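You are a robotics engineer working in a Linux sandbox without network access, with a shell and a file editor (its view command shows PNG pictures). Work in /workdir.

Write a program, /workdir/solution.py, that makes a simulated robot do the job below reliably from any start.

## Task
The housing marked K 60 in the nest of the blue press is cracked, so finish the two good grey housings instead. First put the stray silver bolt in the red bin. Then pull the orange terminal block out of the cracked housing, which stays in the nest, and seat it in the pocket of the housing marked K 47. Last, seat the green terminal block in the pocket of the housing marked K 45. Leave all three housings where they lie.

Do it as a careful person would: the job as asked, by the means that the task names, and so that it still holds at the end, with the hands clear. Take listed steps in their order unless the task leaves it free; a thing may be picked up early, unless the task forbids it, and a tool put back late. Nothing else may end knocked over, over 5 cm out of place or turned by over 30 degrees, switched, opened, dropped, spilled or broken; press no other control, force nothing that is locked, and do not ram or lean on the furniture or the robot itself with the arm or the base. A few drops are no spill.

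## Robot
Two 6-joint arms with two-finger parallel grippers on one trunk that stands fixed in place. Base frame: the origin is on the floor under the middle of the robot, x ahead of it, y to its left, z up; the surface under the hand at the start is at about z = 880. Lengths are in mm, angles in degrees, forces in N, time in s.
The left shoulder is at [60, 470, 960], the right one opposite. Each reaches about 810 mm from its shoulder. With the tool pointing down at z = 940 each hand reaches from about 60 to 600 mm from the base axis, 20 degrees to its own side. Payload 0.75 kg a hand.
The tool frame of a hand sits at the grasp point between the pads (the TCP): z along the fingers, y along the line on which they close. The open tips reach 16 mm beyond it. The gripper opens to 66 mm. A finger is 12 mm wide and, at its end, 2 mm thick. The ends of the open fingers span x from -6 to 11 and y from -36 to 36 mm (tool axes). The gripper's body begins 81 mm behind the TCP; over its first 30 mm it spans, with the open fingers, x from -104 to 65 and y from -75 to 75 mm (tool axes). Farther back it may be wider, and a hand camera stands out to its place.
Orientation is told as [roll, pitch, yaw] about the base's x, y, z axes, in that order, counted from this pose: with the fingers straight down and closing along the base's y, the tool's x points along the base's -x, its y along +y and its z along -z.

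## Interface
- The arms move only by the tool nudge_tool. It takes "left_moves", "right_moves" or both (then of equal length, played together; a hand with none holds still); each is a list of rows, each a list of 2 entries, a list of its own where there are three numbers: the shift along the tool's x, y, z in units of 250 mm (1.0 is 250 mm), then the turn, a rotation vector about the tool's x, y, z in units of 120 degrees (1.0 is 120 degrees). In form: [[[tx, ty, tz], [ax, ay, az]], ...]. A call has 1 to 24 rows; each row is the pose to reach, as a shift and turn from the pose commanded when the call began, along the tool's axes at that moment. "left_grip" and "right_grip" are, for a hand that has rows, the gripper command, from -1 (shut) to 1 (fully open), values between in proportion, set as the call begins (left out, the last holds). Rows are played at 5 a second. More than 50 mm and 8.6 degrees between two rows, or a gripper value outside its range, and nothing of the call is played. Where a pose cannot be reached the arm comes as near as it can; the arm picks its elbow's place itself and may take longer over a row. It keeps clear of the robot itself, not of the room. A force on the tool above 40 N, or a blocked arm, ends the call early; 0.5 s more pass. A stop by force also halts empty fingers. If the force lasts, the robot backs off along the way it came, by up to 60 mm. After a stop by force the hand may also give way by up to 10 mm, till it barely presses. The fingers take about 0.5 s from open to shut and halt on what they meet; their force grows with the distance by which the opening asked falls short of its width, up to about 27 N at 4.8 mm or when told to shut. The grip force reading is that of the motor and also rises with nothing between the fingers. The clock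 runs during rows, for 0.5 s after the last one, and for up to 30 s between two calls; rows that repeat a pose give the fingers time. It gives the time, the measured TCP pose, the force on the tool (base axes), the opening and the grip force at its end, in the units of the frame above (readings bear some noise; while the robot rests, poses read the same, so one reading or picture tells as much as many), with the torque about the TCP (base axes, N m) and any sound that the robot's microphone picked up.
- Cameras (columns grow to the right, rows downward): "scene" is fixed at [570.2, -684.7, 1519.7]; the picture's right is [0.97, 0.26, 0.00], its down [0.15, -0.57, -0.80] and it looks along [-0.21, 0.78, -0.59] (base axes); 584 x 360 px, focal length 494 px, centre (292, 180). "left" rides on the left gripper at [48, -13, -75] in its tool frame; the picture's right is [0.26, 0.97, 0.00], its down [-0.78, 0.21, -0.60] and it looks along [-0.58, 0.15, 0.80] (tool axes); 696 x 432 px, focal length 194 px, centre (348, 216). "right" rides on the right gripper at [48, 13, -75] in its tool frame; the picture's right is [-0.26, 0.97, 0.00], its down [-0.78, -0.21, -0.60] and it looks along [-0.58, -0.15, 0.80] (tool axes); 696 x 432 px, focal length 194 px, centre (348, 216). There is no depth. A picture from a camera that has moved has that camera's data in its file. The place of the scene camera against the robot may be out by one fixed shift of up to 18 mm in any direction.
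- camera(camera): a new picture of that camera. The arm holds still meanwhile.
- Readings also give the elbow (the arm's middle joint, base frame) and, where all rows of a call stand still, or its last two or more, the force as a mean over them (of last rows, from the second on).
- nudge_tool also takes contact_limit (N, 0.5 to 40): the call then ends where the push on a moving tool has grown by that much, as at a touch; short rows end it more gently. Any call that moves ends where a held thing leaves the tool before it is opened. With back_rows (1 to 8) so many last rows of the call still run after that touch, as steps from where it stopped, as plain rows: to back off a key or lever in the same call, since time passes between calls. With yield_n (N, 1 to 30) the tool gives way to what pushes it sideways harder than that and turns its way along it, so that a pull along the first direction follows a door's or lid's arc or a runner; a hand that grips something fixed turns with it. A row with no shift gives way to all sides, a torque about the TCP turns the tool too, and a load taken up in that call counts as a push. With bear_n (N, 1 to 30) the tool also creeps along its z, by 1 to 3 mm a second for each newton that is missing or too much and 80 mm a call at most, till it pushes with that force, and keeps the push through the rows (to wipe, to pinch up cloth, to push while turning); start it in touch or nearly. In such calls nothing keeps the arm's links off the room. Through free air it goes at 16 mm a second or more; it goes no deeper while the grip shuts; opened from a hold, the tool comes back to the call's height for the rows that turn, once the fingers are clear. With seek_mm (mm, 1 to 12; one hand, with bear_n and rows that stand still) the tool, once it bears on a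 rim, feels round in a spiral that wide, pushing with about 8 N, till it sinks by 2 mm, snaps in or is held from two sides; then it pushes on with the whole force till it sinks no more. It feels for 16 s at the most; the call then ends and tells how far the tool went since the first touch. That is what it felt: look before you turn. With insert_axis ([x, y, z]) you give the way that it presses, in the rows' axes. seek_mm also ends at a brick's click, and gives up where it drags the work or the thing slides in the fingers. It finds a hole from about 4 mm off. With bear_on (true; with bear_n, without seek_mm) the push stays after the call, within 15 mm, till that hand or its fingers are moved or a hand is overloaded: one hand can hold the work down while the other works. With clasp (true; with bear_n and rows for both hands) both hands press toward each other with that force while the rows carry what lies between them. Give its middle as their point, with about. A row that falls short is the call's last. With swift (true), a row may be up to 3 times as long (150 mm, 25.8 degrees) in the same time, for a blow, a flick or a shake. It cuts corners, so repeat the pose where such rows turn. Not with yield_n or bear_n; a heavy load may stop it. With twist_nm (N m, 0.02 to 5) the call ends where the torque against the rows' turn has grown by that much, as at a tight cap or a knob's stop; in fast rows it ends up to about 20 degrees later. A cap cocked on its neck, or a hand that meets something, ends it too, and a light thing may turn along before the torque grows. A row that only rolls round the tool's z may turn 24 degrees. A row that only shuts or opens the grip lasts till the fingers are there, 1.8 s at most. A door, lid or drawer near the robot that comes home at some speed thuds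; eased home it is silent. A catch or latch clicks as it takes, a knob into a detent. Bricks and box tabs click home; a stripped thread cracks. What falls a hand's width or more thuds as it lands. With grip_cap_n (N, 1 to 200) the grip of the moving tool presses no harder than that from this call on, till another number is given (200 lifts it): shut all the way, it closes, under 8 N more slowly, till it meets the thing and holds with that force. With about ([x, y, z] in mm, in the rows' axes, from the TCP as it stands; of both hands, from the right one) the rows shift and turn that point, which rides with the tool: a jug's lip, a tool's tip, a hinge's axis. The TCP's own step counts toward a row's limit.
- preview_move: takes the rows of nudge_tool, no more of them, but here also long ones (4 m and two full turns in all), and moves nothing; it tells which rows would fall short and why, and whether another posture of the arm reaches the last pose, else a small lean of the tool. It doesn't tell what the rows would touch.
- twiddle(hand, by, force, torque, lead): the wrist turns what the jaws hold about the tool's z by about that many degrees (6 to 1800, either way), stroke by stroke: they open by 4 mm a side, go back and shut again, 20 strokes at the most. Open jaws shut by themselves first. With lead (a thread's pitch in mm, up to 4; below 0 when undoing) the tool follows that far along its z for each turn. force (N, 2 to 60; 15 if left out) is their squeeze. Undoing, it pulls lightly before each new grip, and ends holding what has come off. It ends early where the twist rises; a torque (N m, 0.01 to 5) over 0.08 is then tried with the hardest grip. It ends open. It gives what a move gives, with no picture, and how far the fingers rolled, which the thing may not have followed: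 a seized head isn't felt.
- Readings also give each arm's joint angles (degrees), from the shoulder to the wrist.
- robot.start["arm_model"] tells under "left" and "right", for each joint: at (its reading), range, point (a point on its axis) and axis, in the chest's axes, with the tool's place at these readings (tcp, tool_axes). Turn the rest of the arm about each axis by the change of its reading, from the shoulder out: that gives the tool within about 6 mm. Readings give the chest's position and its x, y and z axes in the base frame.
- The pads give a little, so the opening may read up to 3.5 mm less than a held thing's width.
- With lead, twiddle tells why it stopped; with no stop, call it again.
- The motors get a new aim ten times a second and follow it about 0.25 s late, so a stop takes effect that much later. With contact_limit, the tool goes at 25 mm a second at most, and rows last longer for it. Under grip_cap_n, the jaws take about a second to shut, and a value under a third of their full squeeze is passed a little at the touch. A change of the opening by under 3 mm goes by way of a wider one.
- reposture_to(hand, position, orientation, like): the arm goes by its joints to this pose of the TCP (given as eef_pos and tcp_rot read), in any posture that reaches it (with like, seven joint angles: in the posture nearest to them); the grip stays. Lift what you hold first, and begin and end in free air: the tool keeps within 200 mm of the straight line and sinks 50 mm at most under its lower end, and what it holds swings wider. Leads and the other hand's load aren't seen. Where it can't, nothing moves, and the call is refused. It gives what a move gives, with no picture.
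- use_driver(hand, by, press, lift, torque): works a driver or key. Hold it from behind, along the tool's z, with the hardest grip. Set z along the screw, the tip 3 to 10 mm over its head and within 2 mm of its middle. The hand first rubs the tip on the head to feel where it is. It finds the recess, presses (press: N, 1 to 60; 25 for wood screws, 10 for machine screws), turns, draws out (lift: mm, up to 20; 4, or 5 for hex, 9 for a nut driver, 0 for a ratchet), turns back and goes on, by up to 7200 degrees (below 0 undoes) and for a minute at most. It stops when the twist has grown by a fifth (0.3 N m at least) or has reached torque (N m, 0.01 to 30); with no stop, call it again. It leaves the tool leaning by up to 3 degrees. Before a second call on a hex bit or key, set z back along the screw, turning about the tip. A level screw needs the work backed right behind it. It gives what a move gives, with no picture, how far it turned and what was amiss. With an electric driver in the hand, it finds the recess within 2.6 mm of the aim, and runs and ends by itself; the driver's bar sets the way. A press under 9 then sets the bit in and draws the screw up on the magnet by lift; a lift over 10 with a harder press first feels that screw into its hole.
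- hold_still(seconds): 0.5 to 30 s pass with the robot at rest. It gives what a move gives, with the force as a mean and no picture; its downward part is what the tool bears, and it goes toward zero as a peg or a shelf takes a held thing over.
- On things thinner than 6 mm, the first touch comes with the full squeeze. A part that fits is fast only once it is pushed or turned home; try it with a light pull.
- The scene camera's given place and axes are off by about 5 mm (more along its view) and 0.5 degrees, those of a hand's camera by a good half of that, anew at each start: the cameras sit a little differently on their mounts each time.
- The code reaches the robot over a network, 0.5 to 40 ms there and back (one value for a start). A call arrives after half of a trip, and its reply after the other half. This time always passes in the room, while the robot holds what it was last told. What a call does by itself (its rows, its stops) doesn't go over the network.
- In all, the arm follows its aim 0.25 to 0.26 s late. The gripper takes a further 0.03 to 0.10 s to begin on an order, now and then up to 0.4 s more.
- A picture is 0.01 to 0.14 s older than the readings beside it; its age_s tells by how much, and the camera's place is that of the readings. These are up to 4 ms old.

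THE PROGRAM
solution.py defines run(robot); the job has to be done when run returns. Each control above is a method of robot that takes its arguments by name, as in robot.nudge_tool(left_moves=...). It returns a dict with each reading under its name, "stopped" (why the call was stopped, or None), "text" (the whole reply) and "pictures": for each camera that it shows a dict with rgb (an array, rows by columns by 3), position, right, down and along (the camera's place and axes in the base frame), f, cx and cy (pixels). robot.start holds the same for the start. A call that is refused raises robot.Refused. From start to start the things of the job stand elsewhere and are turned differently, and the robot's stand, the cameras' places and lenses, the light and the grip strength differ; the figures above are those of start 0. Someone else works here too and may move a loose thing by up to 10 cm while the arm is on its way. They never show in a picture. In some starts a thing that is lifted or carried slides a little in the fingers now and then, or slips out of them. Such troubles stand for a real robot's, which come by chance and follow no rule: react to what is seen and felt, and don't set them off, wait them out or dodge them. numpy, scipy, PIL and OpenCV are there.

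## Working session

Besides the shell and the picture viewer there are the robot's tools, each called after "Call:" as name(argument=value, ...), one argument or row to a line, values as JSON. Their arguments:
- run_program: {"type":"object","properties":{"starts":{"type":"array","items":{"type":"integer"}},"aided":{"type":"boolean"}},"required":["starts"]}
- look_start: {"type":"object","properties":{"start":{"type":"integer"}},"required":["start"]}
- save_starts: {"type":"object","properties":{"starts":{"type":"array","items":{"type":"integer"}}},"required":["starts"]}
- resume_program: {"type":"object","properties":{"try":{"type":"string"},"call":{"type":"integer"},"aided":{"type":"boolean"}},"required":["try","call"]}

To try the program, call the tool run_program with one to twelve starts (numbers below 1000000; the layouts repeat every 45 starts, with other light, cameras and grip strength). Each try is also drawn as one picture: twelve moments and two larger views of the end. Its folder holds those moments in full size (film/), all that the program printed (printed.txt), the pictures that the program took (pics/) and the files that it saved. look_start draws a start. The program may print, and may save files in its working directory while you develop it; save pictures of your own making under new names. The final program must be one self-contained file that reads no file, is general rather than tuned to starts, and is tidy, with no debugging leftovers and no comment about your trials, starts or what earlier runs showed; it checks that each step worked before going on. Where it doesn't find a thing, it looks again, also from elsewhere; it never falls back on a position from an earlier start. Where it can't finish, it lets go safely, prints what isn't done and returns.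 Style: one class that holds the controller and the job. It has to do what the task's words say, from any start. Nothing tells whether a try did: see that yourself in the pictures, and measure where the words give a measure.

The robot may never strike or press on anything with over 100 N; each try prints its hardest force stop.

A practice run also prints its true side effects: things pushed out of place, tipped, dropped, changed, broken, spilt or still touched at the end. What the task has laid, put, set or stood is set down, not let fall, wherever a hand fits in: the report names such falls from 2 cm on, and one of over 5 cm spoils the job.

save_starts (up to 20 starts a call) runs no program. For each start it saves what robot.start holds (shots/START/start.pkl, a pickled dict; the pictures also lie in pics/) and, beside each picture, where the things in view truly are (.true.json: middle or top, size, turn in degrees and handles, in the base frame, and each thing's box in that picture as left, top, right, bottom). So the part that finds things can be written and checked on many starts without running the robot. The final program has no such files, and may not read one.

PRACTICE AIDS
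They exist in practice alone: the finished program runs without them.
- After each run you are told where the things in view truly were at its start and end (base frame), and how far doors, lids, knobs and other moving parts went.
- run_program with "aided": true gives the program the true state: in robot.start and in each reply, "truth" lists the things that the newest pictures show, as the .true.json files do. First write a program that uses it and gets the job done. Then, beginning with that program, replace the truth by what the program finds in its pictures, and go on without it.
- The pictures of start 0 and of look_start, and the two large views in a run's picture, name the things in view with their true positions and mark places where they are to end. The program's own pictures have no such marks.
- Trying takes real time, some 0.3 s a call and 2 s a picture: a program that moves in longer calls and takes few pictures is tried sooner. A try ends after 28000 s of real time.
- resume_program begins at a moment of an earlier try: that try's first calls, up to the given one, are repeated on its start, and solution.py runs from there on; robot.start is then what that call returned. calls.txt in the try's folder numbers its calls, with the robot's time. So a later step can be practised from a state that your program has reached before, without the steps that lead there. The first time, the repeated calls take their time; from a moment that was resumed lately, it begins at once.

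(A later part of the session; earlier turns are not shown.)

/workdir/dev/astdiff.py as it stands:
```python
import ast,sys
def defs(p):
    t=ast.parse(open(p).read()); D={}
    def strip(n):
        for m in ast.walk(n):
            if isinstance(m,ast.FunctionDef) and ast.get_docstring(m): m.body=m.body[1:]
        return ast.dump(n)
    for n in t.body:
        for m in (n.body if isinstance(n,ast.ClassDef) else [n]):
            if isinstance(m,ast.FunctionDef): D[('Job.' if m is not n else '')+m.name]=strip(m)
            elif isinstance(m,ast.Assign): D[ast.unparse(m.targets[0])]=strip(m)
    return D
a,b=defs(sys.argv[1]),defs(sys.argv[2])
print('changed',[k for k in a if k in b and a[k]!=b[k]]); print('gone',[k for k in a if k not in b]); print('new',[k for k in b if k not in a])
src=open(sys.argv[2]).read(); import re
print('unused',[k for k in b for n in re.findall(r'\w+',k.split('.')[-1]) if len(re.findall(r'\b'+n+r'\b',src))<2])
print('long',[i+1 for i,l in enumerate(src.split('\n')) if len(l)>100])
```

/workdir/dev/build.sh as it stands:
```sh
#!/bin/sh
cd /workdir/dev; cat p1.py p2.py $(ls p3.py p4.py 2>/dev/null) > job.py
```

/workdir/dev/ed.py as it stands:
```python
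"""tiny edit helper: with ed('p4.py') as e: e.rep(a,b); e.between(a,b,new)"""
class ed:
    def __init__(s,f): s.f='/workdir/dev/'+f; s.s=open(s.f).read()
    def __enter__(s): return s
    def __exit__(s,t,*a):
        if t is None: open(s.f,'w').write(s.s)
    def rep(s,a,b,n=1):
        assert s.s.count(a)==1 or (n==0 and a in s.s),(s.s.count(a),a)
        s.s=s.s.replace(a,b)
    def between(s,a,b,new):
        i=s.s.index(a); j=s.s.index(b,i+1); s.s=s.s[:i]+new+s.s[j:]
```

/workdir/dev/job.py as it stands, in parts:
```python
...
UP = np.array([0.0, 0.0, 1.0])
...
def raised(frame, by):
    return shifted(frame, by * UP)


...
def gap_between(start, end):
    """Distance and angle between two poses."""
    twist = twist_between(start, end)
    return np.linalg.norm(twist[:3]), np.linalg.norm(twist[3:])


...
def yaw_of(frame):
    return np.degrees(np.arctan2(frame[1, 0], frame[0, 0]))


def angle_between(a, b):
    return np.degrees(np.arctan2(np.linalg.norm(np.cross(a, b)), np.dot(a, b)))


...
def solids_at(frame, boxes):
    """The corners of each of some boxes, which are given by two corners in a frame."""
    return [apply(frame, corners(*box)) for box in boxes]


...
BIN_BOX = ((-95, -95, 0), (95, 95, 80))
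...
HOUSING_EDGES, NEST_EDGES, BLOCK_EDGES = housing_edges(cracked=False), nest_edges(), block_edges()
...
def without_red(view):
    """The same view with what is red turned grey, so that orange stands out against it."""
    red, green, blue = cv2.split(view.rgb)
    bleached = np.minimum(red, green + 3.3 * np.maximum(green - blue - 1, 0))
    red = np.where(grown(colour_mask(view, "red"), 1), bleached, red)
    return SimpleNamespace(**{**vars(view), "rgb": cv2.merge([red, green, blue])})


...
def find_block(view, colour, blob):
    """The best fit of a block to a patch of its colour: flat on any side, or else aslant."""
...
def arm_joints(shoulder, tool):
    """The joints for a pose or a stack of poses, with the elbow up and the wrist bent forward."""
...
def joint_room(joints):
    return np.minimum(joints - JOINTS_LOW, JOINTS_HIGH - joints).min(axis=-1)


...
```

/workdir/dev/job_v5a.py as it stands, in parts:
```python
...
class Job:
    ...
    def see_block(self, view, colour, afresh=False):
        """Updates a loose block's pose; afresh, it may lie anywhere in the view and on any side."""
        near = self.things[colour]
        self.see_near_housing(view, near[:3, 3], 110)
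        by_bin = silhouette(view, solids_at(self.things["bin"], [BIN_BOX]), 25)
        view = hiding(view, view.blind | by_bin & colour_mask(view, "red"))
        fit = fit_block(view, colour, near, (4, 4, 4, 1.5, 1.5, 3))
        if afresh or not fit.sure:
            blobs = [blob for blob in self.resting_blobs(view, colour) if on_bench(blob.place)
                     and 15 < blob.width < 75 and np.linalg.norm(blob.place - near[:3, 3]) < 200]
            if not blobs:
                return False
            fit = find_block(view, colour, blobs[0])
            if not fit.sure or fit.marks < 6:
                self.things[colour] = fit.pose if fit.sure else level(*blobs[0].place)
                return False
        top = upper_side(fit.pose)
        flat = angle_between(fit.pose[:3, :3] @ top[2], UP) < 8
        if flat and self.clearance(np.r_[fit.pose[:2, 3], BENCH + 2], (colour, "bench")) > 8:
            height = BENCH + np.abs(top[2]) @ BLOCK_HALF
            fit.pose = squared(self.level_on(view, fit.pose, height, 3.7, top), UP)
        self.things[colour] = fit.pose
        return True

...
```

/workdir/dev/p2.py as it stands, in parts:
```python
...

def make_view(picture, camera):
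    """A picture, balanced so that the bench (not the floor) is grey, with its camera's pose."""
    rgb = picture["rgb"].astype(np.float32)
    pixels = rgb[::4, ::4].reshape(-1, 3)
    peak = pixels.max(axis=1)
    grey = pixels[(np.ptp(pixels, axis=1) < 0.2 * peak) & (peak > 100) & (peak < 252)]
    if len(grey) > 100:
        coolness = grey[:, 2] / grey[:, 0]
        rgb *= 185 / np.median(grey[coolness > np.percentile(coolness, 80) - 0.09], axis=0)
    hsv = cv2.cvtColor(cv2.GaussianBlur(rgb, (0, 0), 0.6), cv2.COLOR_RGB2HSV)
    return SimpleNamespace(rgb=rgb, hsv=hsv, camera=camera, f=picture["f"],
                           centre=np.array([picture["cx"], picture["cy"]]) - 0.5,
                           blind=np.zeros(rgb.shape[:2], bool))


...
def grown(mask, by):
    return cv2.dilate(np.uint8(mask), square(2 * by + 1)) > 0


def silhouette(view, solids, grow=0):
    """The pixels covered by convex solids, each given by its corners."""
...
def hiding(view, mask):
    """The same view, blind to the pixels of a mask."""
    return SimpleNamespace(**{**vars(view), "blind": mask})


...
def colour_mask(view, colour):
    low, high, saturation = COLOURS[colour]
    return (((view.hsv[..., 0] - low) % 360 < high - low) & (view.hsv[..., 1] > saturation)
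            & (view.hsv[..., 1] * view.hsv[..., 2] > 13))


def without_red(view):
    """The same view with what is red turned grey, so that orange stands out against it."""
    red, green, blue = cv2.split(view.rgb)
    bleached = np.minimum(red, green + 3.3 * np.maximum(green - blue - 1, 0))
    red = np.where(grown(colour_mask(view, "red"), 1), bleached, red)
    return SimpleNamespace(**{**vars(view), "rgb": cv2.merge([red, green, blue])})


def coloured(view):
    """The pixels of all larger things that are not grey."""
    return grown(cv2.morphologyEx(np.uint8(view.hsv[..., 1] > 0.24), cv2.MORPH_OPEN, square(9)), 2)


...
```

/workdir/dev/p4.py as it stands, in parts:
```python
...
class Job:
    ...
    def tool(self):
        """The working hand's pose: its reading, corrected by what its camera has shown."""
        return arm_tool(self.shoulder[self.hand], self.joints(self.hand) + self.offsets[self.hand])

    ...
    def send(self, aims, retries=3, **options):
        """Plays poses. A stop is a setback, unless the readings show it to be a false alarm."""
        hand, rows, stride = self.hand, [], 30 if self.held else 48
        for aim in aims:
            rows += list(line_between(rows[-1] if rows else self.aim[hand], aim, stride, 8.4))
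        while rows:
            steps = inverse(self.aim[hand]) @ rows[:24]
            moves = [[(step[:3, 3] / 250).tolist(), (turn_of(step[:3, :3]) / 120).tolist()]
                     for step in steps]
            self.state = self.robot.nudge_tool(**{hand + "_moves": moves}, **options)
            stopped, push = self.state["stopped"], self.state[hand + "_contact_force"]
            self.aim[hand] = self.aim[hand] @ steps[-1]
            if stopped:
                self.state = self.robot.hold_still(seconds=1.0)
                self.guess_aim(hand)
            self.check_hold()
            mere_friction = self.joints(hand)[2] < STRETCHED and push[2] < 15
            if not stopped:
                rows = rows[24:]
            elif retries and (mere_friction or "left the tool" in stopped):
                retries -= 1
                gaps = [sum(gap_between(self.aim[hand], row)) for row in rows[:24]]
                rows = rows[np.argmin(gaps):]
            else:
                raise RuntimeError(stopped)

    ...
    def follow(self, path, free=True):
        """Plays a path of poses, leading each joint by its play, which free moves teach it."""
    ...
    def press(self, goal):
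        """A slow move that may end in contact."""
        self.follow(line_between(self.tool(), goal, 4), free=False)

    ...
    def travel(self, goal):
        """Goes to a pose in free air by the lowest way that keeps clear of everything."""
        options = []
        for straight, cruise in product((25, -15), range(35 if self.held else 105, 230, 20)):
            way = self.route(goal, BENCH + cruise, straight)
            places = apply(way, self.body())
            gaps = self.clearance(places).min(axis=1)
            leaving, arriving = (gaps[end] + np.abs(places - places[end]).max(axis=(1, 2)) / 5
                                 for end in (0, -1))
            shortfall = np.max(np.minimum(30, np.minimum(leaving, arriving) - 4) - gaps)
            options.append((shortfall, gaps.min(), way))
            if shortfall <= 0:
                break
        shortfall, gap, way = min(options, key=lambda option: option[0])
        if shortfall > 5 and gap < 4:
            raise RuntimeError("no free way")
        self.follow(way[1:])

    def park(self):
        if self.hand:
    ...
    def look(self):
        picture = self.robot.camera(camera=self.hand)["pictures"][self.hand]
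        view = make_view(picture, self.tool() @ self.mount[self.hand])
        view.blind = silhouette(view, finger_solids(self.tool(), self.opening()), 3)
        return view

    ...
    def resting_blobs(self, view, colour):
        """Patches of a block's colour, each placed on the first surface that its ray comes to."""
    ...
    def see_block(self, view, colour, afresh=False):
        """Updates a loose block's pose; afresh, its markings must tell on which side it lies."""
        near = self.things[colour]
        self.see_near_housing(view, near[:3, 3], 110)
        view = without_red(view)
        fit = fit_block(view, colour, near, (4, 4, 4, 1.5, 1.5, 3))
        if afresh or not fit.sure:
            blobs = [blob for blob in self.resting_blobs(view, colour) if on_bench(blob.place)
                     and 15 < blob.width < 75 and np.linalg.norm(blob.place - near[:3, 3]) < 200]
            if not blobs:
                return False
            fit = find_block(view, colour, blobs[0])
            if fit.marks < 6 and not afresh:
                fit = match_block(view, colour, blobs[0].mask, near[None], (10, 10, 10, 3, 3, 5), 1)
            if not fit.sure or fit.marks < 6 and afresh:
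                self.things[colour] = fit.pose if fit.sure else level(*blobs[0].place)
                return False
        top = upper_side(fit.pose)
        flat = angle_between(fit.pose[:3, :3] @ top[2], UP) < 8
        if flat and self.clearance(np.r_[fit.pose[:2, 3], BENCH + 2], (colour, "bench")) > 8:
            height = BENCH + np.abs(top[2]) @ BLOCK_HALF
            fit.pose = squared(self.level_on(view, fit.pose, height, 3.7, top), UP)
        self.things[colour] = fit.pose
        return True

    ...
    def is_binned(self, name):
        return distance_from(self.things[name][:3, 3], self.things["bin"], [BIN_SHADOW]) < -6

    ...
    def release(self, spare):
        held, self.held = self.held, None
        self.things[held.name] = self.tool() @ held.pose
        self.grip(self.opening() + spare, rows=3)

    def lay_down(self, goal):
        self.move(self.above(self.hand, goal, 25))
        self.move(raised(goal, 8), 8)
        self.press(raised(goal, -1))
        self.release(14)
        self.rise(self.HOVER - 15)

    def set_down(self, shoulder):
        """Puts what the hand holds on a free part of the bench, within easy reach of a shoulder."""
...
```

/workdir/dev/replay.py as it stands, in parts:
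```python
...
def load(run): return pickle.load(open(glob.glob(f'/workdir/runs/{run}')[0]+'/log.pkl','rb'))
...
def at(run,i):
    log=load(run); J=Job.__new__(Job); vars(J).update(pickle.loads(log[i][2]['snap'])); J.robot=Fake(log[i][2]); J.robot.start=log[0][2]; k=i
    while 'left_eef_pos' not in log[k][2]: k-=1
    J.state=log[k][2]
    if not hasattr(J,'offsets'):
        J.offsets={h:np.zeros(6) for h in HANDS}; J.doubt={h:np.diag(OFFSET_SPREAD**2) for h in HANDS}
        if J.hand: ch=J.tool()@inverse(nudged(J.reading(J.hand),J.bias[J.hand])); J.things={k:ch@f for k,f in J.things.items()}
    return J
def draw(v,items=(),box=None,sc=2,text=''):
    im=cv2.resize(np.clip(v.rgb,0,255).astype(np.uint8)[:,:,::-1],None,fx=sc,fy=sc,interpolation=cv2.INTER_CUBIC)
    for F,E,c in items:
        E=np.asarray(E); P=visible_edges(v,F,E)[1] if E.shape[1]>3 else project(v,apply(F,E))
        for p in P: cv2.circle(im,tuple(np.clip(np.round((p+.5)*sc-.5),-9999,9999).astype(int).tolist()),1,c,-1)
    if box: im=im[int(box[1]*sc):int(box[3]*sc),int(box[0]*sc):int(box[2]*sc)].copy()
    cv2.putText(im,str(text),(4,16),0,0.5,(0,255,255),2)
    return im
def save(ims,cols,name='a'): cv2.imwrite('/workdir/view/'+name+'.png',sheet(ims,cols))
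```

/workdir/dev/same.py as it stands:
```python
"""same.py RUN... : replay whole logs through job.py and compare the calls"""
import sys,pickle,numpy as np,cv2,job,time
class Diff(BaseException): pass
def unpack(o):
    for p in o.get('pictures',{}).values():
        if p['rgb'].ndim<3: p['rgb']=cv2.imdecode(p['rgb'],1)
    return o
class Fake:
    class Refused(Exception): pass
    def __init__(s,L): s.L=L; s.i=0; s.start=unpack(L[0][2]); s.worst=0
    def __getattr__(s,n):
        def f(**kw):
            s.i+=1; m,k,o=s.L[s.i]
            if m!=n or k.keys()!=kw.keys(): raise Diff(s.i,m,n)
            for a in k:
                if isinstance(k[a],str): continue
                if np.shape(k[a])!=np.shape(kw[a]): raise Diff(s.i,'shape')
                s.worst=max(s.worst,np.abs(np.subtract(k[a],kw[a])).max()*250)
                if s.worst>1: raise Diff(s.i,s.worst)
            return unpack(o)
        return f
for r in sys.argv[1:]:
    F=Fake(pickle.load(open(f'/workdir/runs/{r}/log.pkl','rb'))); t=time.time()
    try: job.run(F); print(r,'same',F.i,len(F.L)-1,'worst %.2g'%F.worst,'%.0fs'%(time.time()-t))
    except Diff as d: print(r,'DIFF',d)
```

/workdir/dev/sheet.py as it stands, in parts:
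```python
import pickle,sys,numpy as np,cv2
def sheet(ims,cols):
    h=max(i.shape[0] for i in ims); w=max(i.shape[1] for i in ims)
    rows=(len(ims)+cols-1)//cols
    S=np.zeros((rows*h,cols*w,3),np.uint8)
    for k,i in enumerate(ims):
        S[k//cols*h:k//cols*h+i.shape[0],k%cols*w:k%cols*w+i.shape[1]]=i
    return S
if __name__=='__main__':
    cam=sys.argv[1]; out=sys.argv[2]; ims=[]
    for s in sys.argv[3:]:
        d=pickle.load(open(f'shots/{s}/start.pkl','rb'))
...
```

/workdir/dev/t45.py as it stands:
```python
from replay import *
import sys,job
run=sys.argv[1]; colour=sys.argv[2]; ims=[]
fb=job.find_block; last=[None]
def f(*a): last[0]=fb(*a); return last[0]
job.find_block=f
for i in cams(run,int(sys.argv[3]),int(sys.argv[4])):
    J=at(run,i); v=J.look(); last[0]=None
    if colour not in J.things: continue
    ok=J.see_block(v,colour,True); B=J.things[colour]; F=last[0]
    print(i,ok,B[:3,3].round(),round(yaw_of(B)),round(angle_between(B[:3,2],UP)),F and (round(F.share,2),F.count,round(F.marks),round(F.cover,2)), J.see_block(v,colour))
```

```bash
cd /workdir/dev; ./tr 021_start0 285 293; echo;  ./tr 021_start15 190 198; python - <<'E'
from replay import *
for r,i in (('021_start0',288),('021_start15',193)):
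    L=load(r)
    for k in (i-1,i,i+1):
        if L[k][0]=='nudge_tool': print(k,[(a,len(b)) for a,b in L[k][1].items() if 'moves' in a],L[k][2]['time_s'],L[k][2]['left_joint angles'],L[k][2]['right_joint angles'])
        else: print(k,L[k][0],L[k][2].get('time_s'))
    print([b[:2] for a,b in L[i][1].items() if 'moves' in a])
E
cat ../runs/0[23]*/trace.txt | grep '!!' | sed 's/^[0-9 ]*//; s/[0-9.]\+/N/g' | cut -c1-150 | sort | uniq -c | sort -rn | head -30
```

```text
285 see_held_block True [ 5. 0.2 18.6 -179.4 -0.6 9.2] [0.74 64 28]
285 misfit K 47 -> [ 0.4 0.6 1.3 2.7 -1.1 -0.3]
286 sink 3 -> None
287 see_held_block True [ 4.9 0.1 18.8 -178.9 -0.4 9. ] [0.75 63 26]
287 misfit K 47 -> [ 0.1 0.8 0.8 3.3 -1.2 -0.2]
287 > release 6 t=402
288 !! nudge_tool ["right hand out of reach, approached as far as the arm can: row 1 (row 1: the arm can't take that pose from this posture; short by 0.0 mm and 3.0 degre
289 move <424 -211 941.6 y-89 t174> 7 err [-2.5 -2.3 0.9] q [ 34 26 83 6 65 -60]
291 TRUE terminal block [ 419 -210 901 -90 0]
291 is_seated orange K 47 -> True
291 > return_bin t=408
291 > return_bin t=408
291 > return_bin t=408
291 > seat green K 45 t=408
291 > find_loose_block green t=408
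291 > park t=408
292 travel <313 -470 1125.8 y180 t180> err [-11. -5.9 -11.7] q [ -3 -12 91 4 98 -4]

190 see_held_block True [ -0.5 0.1 22. -98.5 100.9 -44.6] [0.72 55 19]
190 misfit K 45 -> [ 1.1 1. 2.1 -0.7 0.3 0.3]
191 sink 3 -> None
192 see_held_block True [ -0.6 0.1 22. -98.5 101. -45.1] [0.68 50 16]
192 misfit K 45 -> [ 1.1 0.8 1.9 -0.9 0.6 0.3]
192 > release 6 t=244
193 !! nudge_tool ["left hand out of reach, approached as far as the arm can: row 1 (row 1: the arm can't take that pose from this posture; short by 0.0 mm and 3.0 degree
194 move <483 184 938.1 y-112 t132> 7 err [-1.6 2.4 1.7] q [-16 42 71 -54 76 -64]
196 TRUE terminal block [471 164 901 -20 0]
196 is_seated green K 45 -> False
196 > seat green K 45 t=249
198 travel <478 168 1011.0 y150 t180> err [-5.5 4.3 1.8] q [-36 41 46 -2 92 -3]
287 camera None
288 [('right_moves', 3)] 404.5 [0.2, -19.8, 0.0, 97.5, 1.6, 100.3, 0.2] [33.7, 18.3, 0.0, 92.3, 6.4, 65.7, -60.7]
289 [('right_moves', 5)] 406.1 [0.2, -19.8, 0.0, 97.5, 1.6, 100.3, 0.2] [33.7, 14.5, 0.0, 94.0, 6.1, 64.7, -60.4]
[[[[-1.1368683772161603e-16, 0.0, 0.0], [-1.17891553139281e-18, -3.1863503199417617e-18, -1.9258605568174848e-18]], [[-1.1368683772161603e-16, 0.0, 0.0], [-1.17891553139281e-18, -3.1863503199417617e-18, -1.9258605568174848e-18]]]]
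192 camera None
193 [('left_moves', 3)] 245.6 [17.0, 34.3, 0.0, 80.1, 52.4, 76.2, 65.9] [0.4, -18.8, 0.0, 96.8, -1.1, 101.1, 4.5]
194 [('left_moves', 5)] 247.1 [16.4, 31.2, 0.0, 81.8, 53.9, 76.0, 63.7] [0.4, -18.8, 0.0, 96.8, -1.1, 101.1, 4.5]
[[[[-2.2737367544323206e-16, 0.0, -4.547473508864641e-16], [-1.540451274173058e-17, -9.07494567517632e-18, 7.559510868525084e-18]], [[-2.2737367544323206e-16, 0.0, -4.547473508864641e-16], [-1.540451274173058e-17, -9.07494567517632e-18, 7.559510868525084e-18]]]]
     14 !! nudge_tool ['right hand out of reach, approached as far as the arm can: row N (row N: joint N at its end (N is at the shoulder); short by N mm and 
     13 !! nudge_tool ['stopped in row N (right hand): the held thing left the tool; the commanded pose is now the measured one']
      3 !! nudge_tool ['right hand out of reach, approached as far as the arm can: row N (row N: the arm is stretched; short by N mm and N degrees)']
      3 !! nudge_tool ['heard: thud']
      3 !! nudge_tool ["right hand out of reach, approached as far as the arm can: row N (row N: the arm would meet the robot's body; short by N mm and N degr
      3 !! nudge_tool ["right hand out of reach, approached as far as the arm can: row N (row N: the arm can't take that pose from this posture; short by N mm
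      2 !! nudge_tool ['heard: thud', 'stopped in row N (right hand): the held thing left the tool; the commanded pose is now the measured one']
      1 !! nudge_tool ['stopped in row N (left hand): the held thing left the tool; the commanded pose is now the measured one']
      1 !! nudge_tool ['stopped in row N (left hand): the force on the tool passed its limit at N N (the readings are from after the stop); the commanded pose
      1 !! nudge_tool ["left hand out of reach, approached as far as the arm can: row N (row N: the arm can't take that pose from this posture; short by N mm 
```

```bash
cd /workdir/dev; cat > t48.py <<'E'
from replay import *
import sys,job
run=sys.argv[1]; colour=sys.argv[2]; ims=[]
for i in map(int,sys.argv[3:]):
    J=at(run,i); v=J.look(); w=without_red(v)
    b=J.resting_blobs(w,colour)
    if not b: continue
    F=find_block(w,colour,b[0]); B=F.pose
    print(i,b[0].place.round(),B[:3,3].round(),round(yaw_of(B)),round(angle_between(B[:3,2],UP)),'%.2f %d %d %.2f'%(F.share,F.count,F.marks,F.cover))
    c=np.argwhere(b[0].mask).mean(0)[::-1]
    box=(max(0,c[0]-50),max(0,c[1]-50),max(0,c[0]-50)+100,max(0,c[1]-50)+100)
    ims.append(draw(v,[(B,BLOCK_EDGES,(0,255,255))],box,3,i))
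save(ims,4)
E
python t48.py 030_start142 green 33 35 37 40 44 46 48 53
```

```text
33 [445. -74. 894.] [448. -71. 888.] 26 68 0.79 50 0 0.90
35 [432. -69. 894.] [430. -71. 899.] 56 102 0.92 58 0 0.88
37 [442. -86. 894.] [449. -90. 886.] -23 90 0.76 48 0 0.84
40 [450. -84. 894.] [456. -92. 883.] -65 127 0.73 40 0 0.83
44 [432. -67. 894.] [430. -71. 901.] 49 86 0.95 53 0 0.88
46 [441. -86. 894.] [444. -91. 885.] -62 63 0.76 42 0 0.82
48 [441. -71. 894.] [435. -71. 904.] -144 74 0.81 47 0 0.88
53 [418. -59. 894.] [414. -54. 886.] 137 59 0.70 42 0 0.83
```

View /workdir/view/a.png

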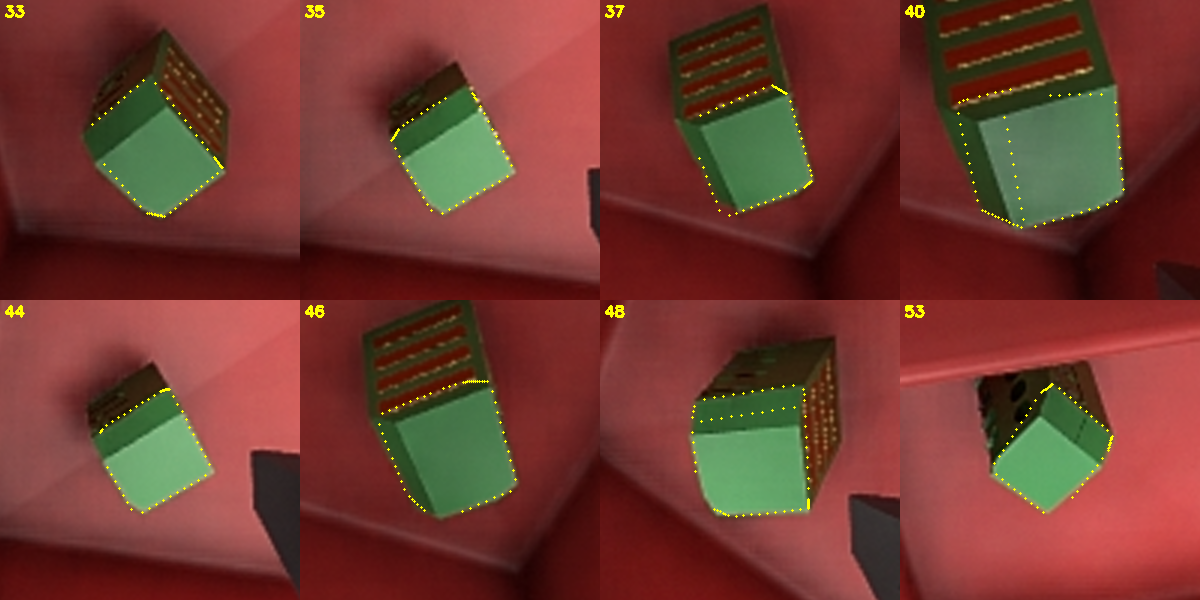

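```bash
cd /workdir/dev; PYTHONPATH=. python - <<'E'
from ed import ed
with ed('p2.py') as e:
    e.between('def without_red(view):','def coloured(view):','''def without_red(view, colour, bin_pose):
    """The same view with the bin turned grey, and its red glow taken off a block of a colour."""
    red, green, blue = cv2.split(view.rgb)
    glowing = (silhouette(view, solids_at(bin_pose, [BIN_BOX])) & (red < 110)
               | grown(colour_mask(view, "red"), 1))
    own_red = blue + 4.3 * (colour == "orange") * np.maximum(green - blue - 1, 0)
    rgb = cv2.merge([np.where(glowing, np.minimum(red, own_red), red), green, blue])
    hsv = view.hsv if colour == "orange" else hsv_of(rgb)
    return SimpleNamespace(**{**vars(view), "rgb": rgb, "hsv": hsv})


''')
    e.rep('''    hsv = cv2.cvtColor(cv2.GaussianBlur(rgb, (0, 0), 0.6), cv2.COLOR_RGB2HSV)
    return SimpleNamespace(rgb=rgb, hsv=hsv, camera''','''    return SimpleNamespace(rgb=rgb, hsv=hsv_of(rgb), camera''')
    e.rep('''def make_view(picture, camera):''','''def hsv_of(rgb):
    return cv2.cvtColor(cv2.GaussianBlur(rgb, (0, 0), 0.6), cv2.COLOR_RGB2HSV)


def make_view(picture, camera):''')
with ed('p4.py') as e:
    e.rep('view = without_red(view)','view = without_red(view, colour, self.things["bin"])')
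    e.rep('''            self.aim[hand] = self.aim[hand] @ steps[-1]
            if stopped:
''','''            self.aim[hand] = self.aim[hand] @ steps[-1]
            if "out of reach" in self.state["text"]:
                stopped = f"{hand} hand: out of reach"
            if stopped:
''')
    e.rep('''            shortfall = np.max(np.minimum(30, np.minimum(leaving, arriving) - 4) - gaps)
            options.append((shortfall, gaps.min(), way))
            if shortfall <= 0:
                break
        shortfall, gap, way = min(options, key=lambda option: option[0])
        if shortfall > 5 and gap < 4:
            raise RuntimeError("no free way")
        self.follow(way[1:])
''','''            shortfall = np.max(np.minimum(30, np.minimum(leaving, arriving) - 4) - gaps)
            room = joint_room(arm_joints(self.shoulder[self.hand], way))
            if room.min() > min(0, room[0], room[-1]) - 2 and (shortfall < 5 or gaps.min() > 4):
                options.append((shortfall + cruise / 50, way))
                if shortfall <= 0:
                    break
        if not options:
            raise RuntimeError("no free way")
        self.follow(min(options, key=lambda option: option[0])[1][1:])
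''')
    e.rep('''        self.press(raised(goal, -1))
        self.release(14)
''','''        self.press(raised(goal, -1))
        if gap_between(self.tool(), goal)[0] > 15:
            raise RuntimeError(f"{self.held.name}: the hand did not get down to its place")
        self.release(14)
''')
E
sh build.sh; sed -i 's/w=without_red(v)/w=without_red(v,colour,J.things["bin"])/' t48.py; python t48.py 030_start142 green 33 35 37 40 44 46 48 53;  python t45.py 029_start142 green 32 62 | sed 's/np.float64//g;s/np.int64//g'
```

```text
33 [437. -73. 894.] [428. -74. 906.] 151 90 0.75 47 0 0.93
35 [430. -73. 894.] [428. -74. 898.] 146 89 0.92 58 0 0.93
37 [431. -80. 894.] [427. -75. 911.] -29 87 0.92 55 0 0.96
40 [431. -77. 894.] [426. -73. 910.] 155 88 0.73 45 0 0.94
44 [429. -71. 894.] [428. -74. 897.] 169 89 0.94 58 0 0.94
46 [431. -80. 894.] [428. -76. 909.] -28 88 0.83 52 0 0.96
48 [433. -73. 894.] [428. -75. 901.] 125 89 0.74 82 14 0.96
53 [421. -65. 894.] [426. -69. 901.] 101 142 0.54 34 0 0.85
32 False [403. -88. 897.] -171 101 ((0.79), (50), 0, (0.93)) True
34 False [398. -80. 888.] -10 107 ((0.67), (37), 0, (0.86)) True
37 True [401. -87. 900.] -170 92 ((0.74), (79), 17, (0.87)) True
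42 False [401. -85. 899.] 11 92 ((0.95), (63), 0, (0.96)) True
44 False [396. -68. 884.] 41 133 ((0.75), (47), 0, (0.89)) True
47 False [400. -86. 898.] -170 92 ((0.85), (47), 0, (0.9)) True
49 False [404. -82. 895.] -168 90 ((0.87), (48), 0, (0.91)) True
51 False [399. -86. 896.] -170 87 ((0.94), (59), 0, (0.96)) True
53 True [399. -87. 900.] -171 93 ((0.69), (74), 12, (0.91)) True
55 False [399. -85. 902.] 9 82 ((0.79), (50), 0, (0.92)) True
58 False [399. -85. 896.] -169 88 ((0.9), (56), 0, (0.95)) True
60 False [390. -59. 872.] -148 54 ((0.7), (44), 0, (0.88)) True
```

```bash
cd /workdir/dev; R=$(ls ../runs | grep '^027'); S=$(ls ../runs | grep '^028'); (OMP_NUM_THREADS=1 timeout 560 python same.py $R > /tmp/s1.txt 2>&1 &  OMP_NUM_THREADS=1 timeout 560 python same.py $S > /tmp/s2.txt 2>&1; wait); grep -h "^02\|Error" /tmp/s1.txt /tmp/s2.txt
```

```text
027_start100 same 192 192 worst 0 23s
027_start101 DIFF (88, np.float64(1.8906036518802696))
027_start105 same 208 208 worst 0 18s
027_start108 DIFF (146, np.float64(1.0910904982716962))
027_start91 same 174 174 worst 0 18s
027_start92 DIFF (115, np.float64(1.5544013876573215))
027_start93 DIFF (107, 'shape')
027_start94 DIFF (108, 'shape')
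027_start95 same 136 136 worst 0 17s
027_start96 DIFF (151, np.float64(1.2425478634082197))
027_start97 DIFF (101, np.float64(1.157950421772736))
027_start99 DIFF (91, np.float64(4.11780190872935))
028_start103 DIFF (100, np.float64(4.463734522961204))
028_start104 same 180 180 worst 0 20s
028_start106 DIFF (60, np.float64(44.87749388980307))
028_start107 same 169 169 worst 0 26s
028_start109 same 145 145 worst 0.71 15s
028_start110 same 164 164 worst 0 20s
028_start111 DIFF (105, np.float64(1.597941969101388))
028_start112 DIFF (86, np.float64(2.9573281837878067))
028_start115 DIFF (111, 'shape')
028_start116 same 173 173 worst 0 20s
028_start117 DIFF (104, np.float64(3.5741418921137433))
028_start118 DIFF (101, np.float64(1.5279323913882785))
```

```bash
cd /workdir/dev; ./tr 028_start106 57 62; for a in "027_start93 105 108" "027_start94 106 109" "028_start115 109 112"; do echo $a; ./tr $a; done; cat > t49.py <<'E'
from replay import *
import sys,re,os,job_v4 as old
rows=[]
for run in sorted(os.listdir('/workdir/runs')):
    if run[:3] not in sys.argv[1:]: continue
    T=open(f'/workdir/runs/{run}/trace.txt').read().split('\n'); colour=None; afresh=False; done=set()
    for l in T:
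        m=re.search(r'> (find_loose_block|pick) (orange|green)',l)
        if m: colour=m.group(2); afresh=m.group(1)!='pick'
        if ' see_block ' in l:
            i=int(l.split()[0])
            if i in done: continue
            done.add(i)
            J=at(run,i); v=J.look(); a=J.see_block(v,colour,afresh)
            K=at(run,i); K.__class__=old.Job; v=K.look(); b=K.see_block(v,colour,afresh)
            d=gap_between(J.things[colour],K.things[colour]); rows.append((a,b,*d))
            if a!=b or d[0]>2 or d[1]>4: print(run,i,colour,afresh,a,b,'%.1f %.1f'%d,J.things[colour][:3,3].round(),round(yaw_of(J.things[colour])),K.things[colour][:3,3].round(),round(yaw_of(K.things[colour])),flush=True)
r=np.array(rows); print(len(r),r[:,:2].sum(0),np.percentile(r[:,2:],[50,90,99],axis=0).T)
E
export OMP_NUM_THREADS=1; python t49.py 027 024 > /tmp/a.txt & python t49.py 028 025 > /tmp/b.txt; wait; cat /tmp/a.txt /tmp/b.txt
```

```text
 57 move <641 -71 968.2 y180 t120> 4 err [ 0.1 1.3 -4.5] q [ 44 63 33 -55 48 73]
 58 see_held_block True [ 10.3 -0.7 21.9 95.6 -90.2 -53.5] [0.69 51 8]
 59 > seat orange K 47 t=94
 59 > set_down [ 60.1 -470. 960.1] t=94
 61 travel <515 -380 954.8 y105 t125> err [-0.8 1.8 -0.5] q [ 31 42 71 -53 89 123]
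 61 > lay_down <517 -389 914.8 y105 t125> t=102
 62 move <517 -389 939.8 y105 t125> err [ 0.2 -0.1 0.6] q [ 30 42 73 -54 86 124]
027_start93 105 108
105 travel <426 -200 976.9 y-90 t160> err [-0.6 -2.5 -3.3] q [ 28 24 81 19 69 -66]
106 see_held_block True [ 3.8 0.1 20.8 -177. 0.3 31.5] [0.70 75 25]
106 misfit K 47 130 -> [-8.1 0.1 51.5 -0.1 -0.5 -0.7]
107 travel <426 -211 949.8 y-90 t160> err [ 0.1 -0.9 -0.5] q [ 27 25 85 20 65 -70]
108 see_held_block True [ 4.1 0.1 20.4 -176.5 0.4 32. ] [0.70 75 27]
108 misfit K 47 -> [ 1.6 0.1 27.9 0.4 -0.7 -0.3]
027_start94 106 109
107 see_held_block True [ 3.4 0.1 20. -179.1 0.3 15.5] [0.82 88 35]
107 > insert K 47 t=151
108 travel <407 -191 976.2 y-92 t170> err [-2.3 -2.9 -3.7] q [ 35 25 78 7 70 -53]
109 see_held_block True [ 3.4 0.1 20.1 -179. 0.5 15.1] [0.79 84 32]
109 misfit K 47 130 -> [-12.1 -5.4 52.3 -0.4 -0.1 -2.1]
028_start115 109 112
110 see_held_block True [ 4.3 0.1 20.5 -179. 0.2 16. ] [0.84 90 30]
110 > insert K 47 t=168
111 travel <404 -186 976.9 y-86 t170> err [ 0.6 -1.9 -0.6] q [ 36 26 76 5 71 -64]
112 see_held_block True [ 5.9 -0. 27.7 -177.4 -0.1 20.6] [0.79 84 29]
112 misfit K 47 130 -> [-11.8 1.1 47.4 1.4 -3.7 1.5]
024_start13 102 green True False True 6.5 77.3 [492.  18. 894.] 0 [492.  21. 888.] 77
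024_start14 170 green True False True 5.8 128.7 [517.   2. 894.] 0 [516.   0. 888.] 129
268 [264. 266.] [[0.   0.05 0.35]
 [0.   0.04 0.34]]
028_start103 120 green False True False 10.3 148.2 [487.  24. 894.] 77 [479.  20. 900.] -16
028_start115 144 green False True False 0.1 0.6 [537.  90. 894.] 97 [537.  90. 894.] 97
268 [268. 266.] [[0.   0.05 0.59]
 [0.   0.04 0.47]]
```

```bash
cd /workdir/dev; cat > t48.py <<'E'
from replay import *
import sys,job
colour=sys.argv[1]; ims=[]
for a in sys.argv[2:]:
    run,i=a.split(':'); i=int(i)
    J=at(run,i); v=J.look(); w=without_red(v,colour,J.things["bin"])
    b=J.resting_blobs(w,colour)
    if not b: continue
    F=find_block(w,colour,b[0]); B=F.pose
    print(i,b[0].place.round(),B[:3,3].round(),round(yaw_of(B)),round(angle_between(B[:3,2],UP)),'%.2f %d %d %.2f'%(F.share,F.count,F.marks,F.cover))
    c=np.argwhere(b[0].mask).mean(0)[::-1]
    box=(max(0,c[0]-50),max(0,c[1]-50),max(0,c[0]-50)+100,max(0,c[1]-50)+100)
    ims.append(draw(v,[(B,BLOCK_EDGES,(0,255,255))],box,3,i))
save(ims,4)
E
python t48.py green 024_start13:102 024_start14:170 028_start103:120; grep -h "TRUE term" ../runs/028_start103/trace.txt
```

```text
102 [492.  18. 894.] [498.  25. 883.] 80 14 0.37 40 13 0.77
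170 [517.   2. 894.] [517.   1. 888.] 127 6 0.72 77 32 0.74
120 [485.  23. 894.] [479.  20. 900.] -16 133 0.75 45 0 0.92
  1   TRUE terminal block [480  17 893  77   0]
 82   TRUE terminal block [ 419 -311  901  -90    0]
148   TRUE terminal block [311  99 901 -40   0]
```

View /workdir/view/a.png

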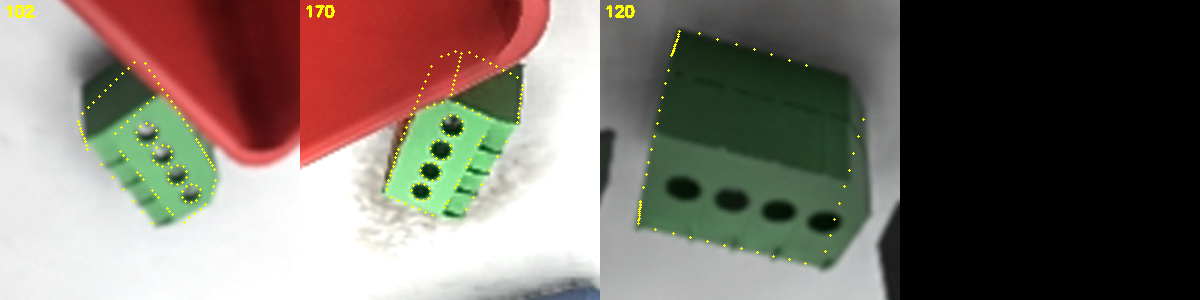

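```bash
cd /workdir/dev; PYTHONPATH=. python - <<'E'
from ed import ed
with ed('p2.py') as e:
    e.between('def without_red(','def coloured(view):','''def without_red(view, colour, by_bin):
    """The same view with the bin turned grey, and its red glow taken off a block of a colour."""
    red, green, blue = cv2.split(view.rgb)
    glowing = by_bin & (grown(colour_mask(view, "red"), 1) | (red < 110))
    own_red = blue + 4.3 * np.maximum(green - blue - 1, 0) if colour == "orange" else blue
    rgb = cv2.merge([np.where(glowing, np.minimum(red, own_red), red), green, blue])
    hsv = view.hsv if colour == "orange" else hsv_of(rgb)
    return SimpleNamespace(**{**vars(view), "rgb": rgb, "hsv": hsv})


''')
with ed('p4.py') as e:
    e.rep('''        view = without_red(view, colour, self.things["bin"])
''','''        by_bin = silhouette(view, solids_at(self.things["bin"], [BIN_BOX]), 25)
        view = (without_red(view, colour, by_bin) if self.is_binned(colour) else
                hiding(view, view.blind | by_bin & colour_mask(view, "red")))
''')
E
sh build.sh; R=$(ls ../runs | grep '^027'); S=$(ls ../runs | grep '^028'); export OMP_NUM_THREADS=1; timeout 560 python same.py $R > /tmp/s1.txt 2>&1 &  timeout 560 python same.py $S > /tmp/s2.txt 2>&1; wait; grep -h "^02\|Error" /tmp/s1.txt /tmp/s2.txt
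```

```text
027_start100 same 192 192 worst 0 22s
027_start101 same 160 160 worst 0 15s
027_start105 same 208 208 worst 0 17s
027_start108 same 215 215 worst 0 20s
027_start91 same 174 174 worst 0 20s
027_start92 same 233 233 worst 0 18s
027_start93 same 188 188 worst 0 15s
027_start94 same 185 185 worst 0 14s
027_start95 same 136 136 worst 0 13s
027_start96 same 246 246 worst 0 22s
027_start97 same 152 152 worst 0 14s
027_start99 same 148 148 worst 0 13s
028_start103 DIFF (124, np.float64(9.870159088137932))
028_start104 same 180 180 worst 0 20s
028_start106 DIFF (60, np.float64(44.87749388980307))
028_start107 same 169 169 worst 0 26s
028_start109 same 145 145 worst 0 17s
028_start110 same 164 164 worst 0 22s
028_start111 same 190 190 worst 0 19s
028_start112 same 145 145 worst 0 14s
028_start115 DIFF (111, 'shape')
028_start116 same 173 173 worst 0 17s
028_start117 same 197 197 worst 0 15s
028_start118 same 153 153 worst 0 16s
```

```bash
cd /workdir/dev; python astdiff.py job_v4.py job.py; cp job.py job_v5.py; cat > faults.txt <<'E'
154 orange dist 52 skip=green,bolt
142 green bin 30 0 125 skip=bolt,orange
184 green bin -20 30 120 skip=bolt,orange
185 orange bin 10 -10 130 skip=green
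182 orange dist 38 skip=green
189 orange dist 47 skip=green
192 orange dist 58 skip=green
196 orange dist 80 skip=green
E
```

```text
changed ['make_view', 'block_grasps', 'Job.send', 'Job.travel', 'Job.see_block', 'Job.inspect_block', 'Job.pick', 'Job.track', 'Job.pick_block', 'Job.lay_down']
gone []
new ['hsv_of', 'without_red', 'Job.resting_blobs']
unused ['Job.__init__']
long []
```

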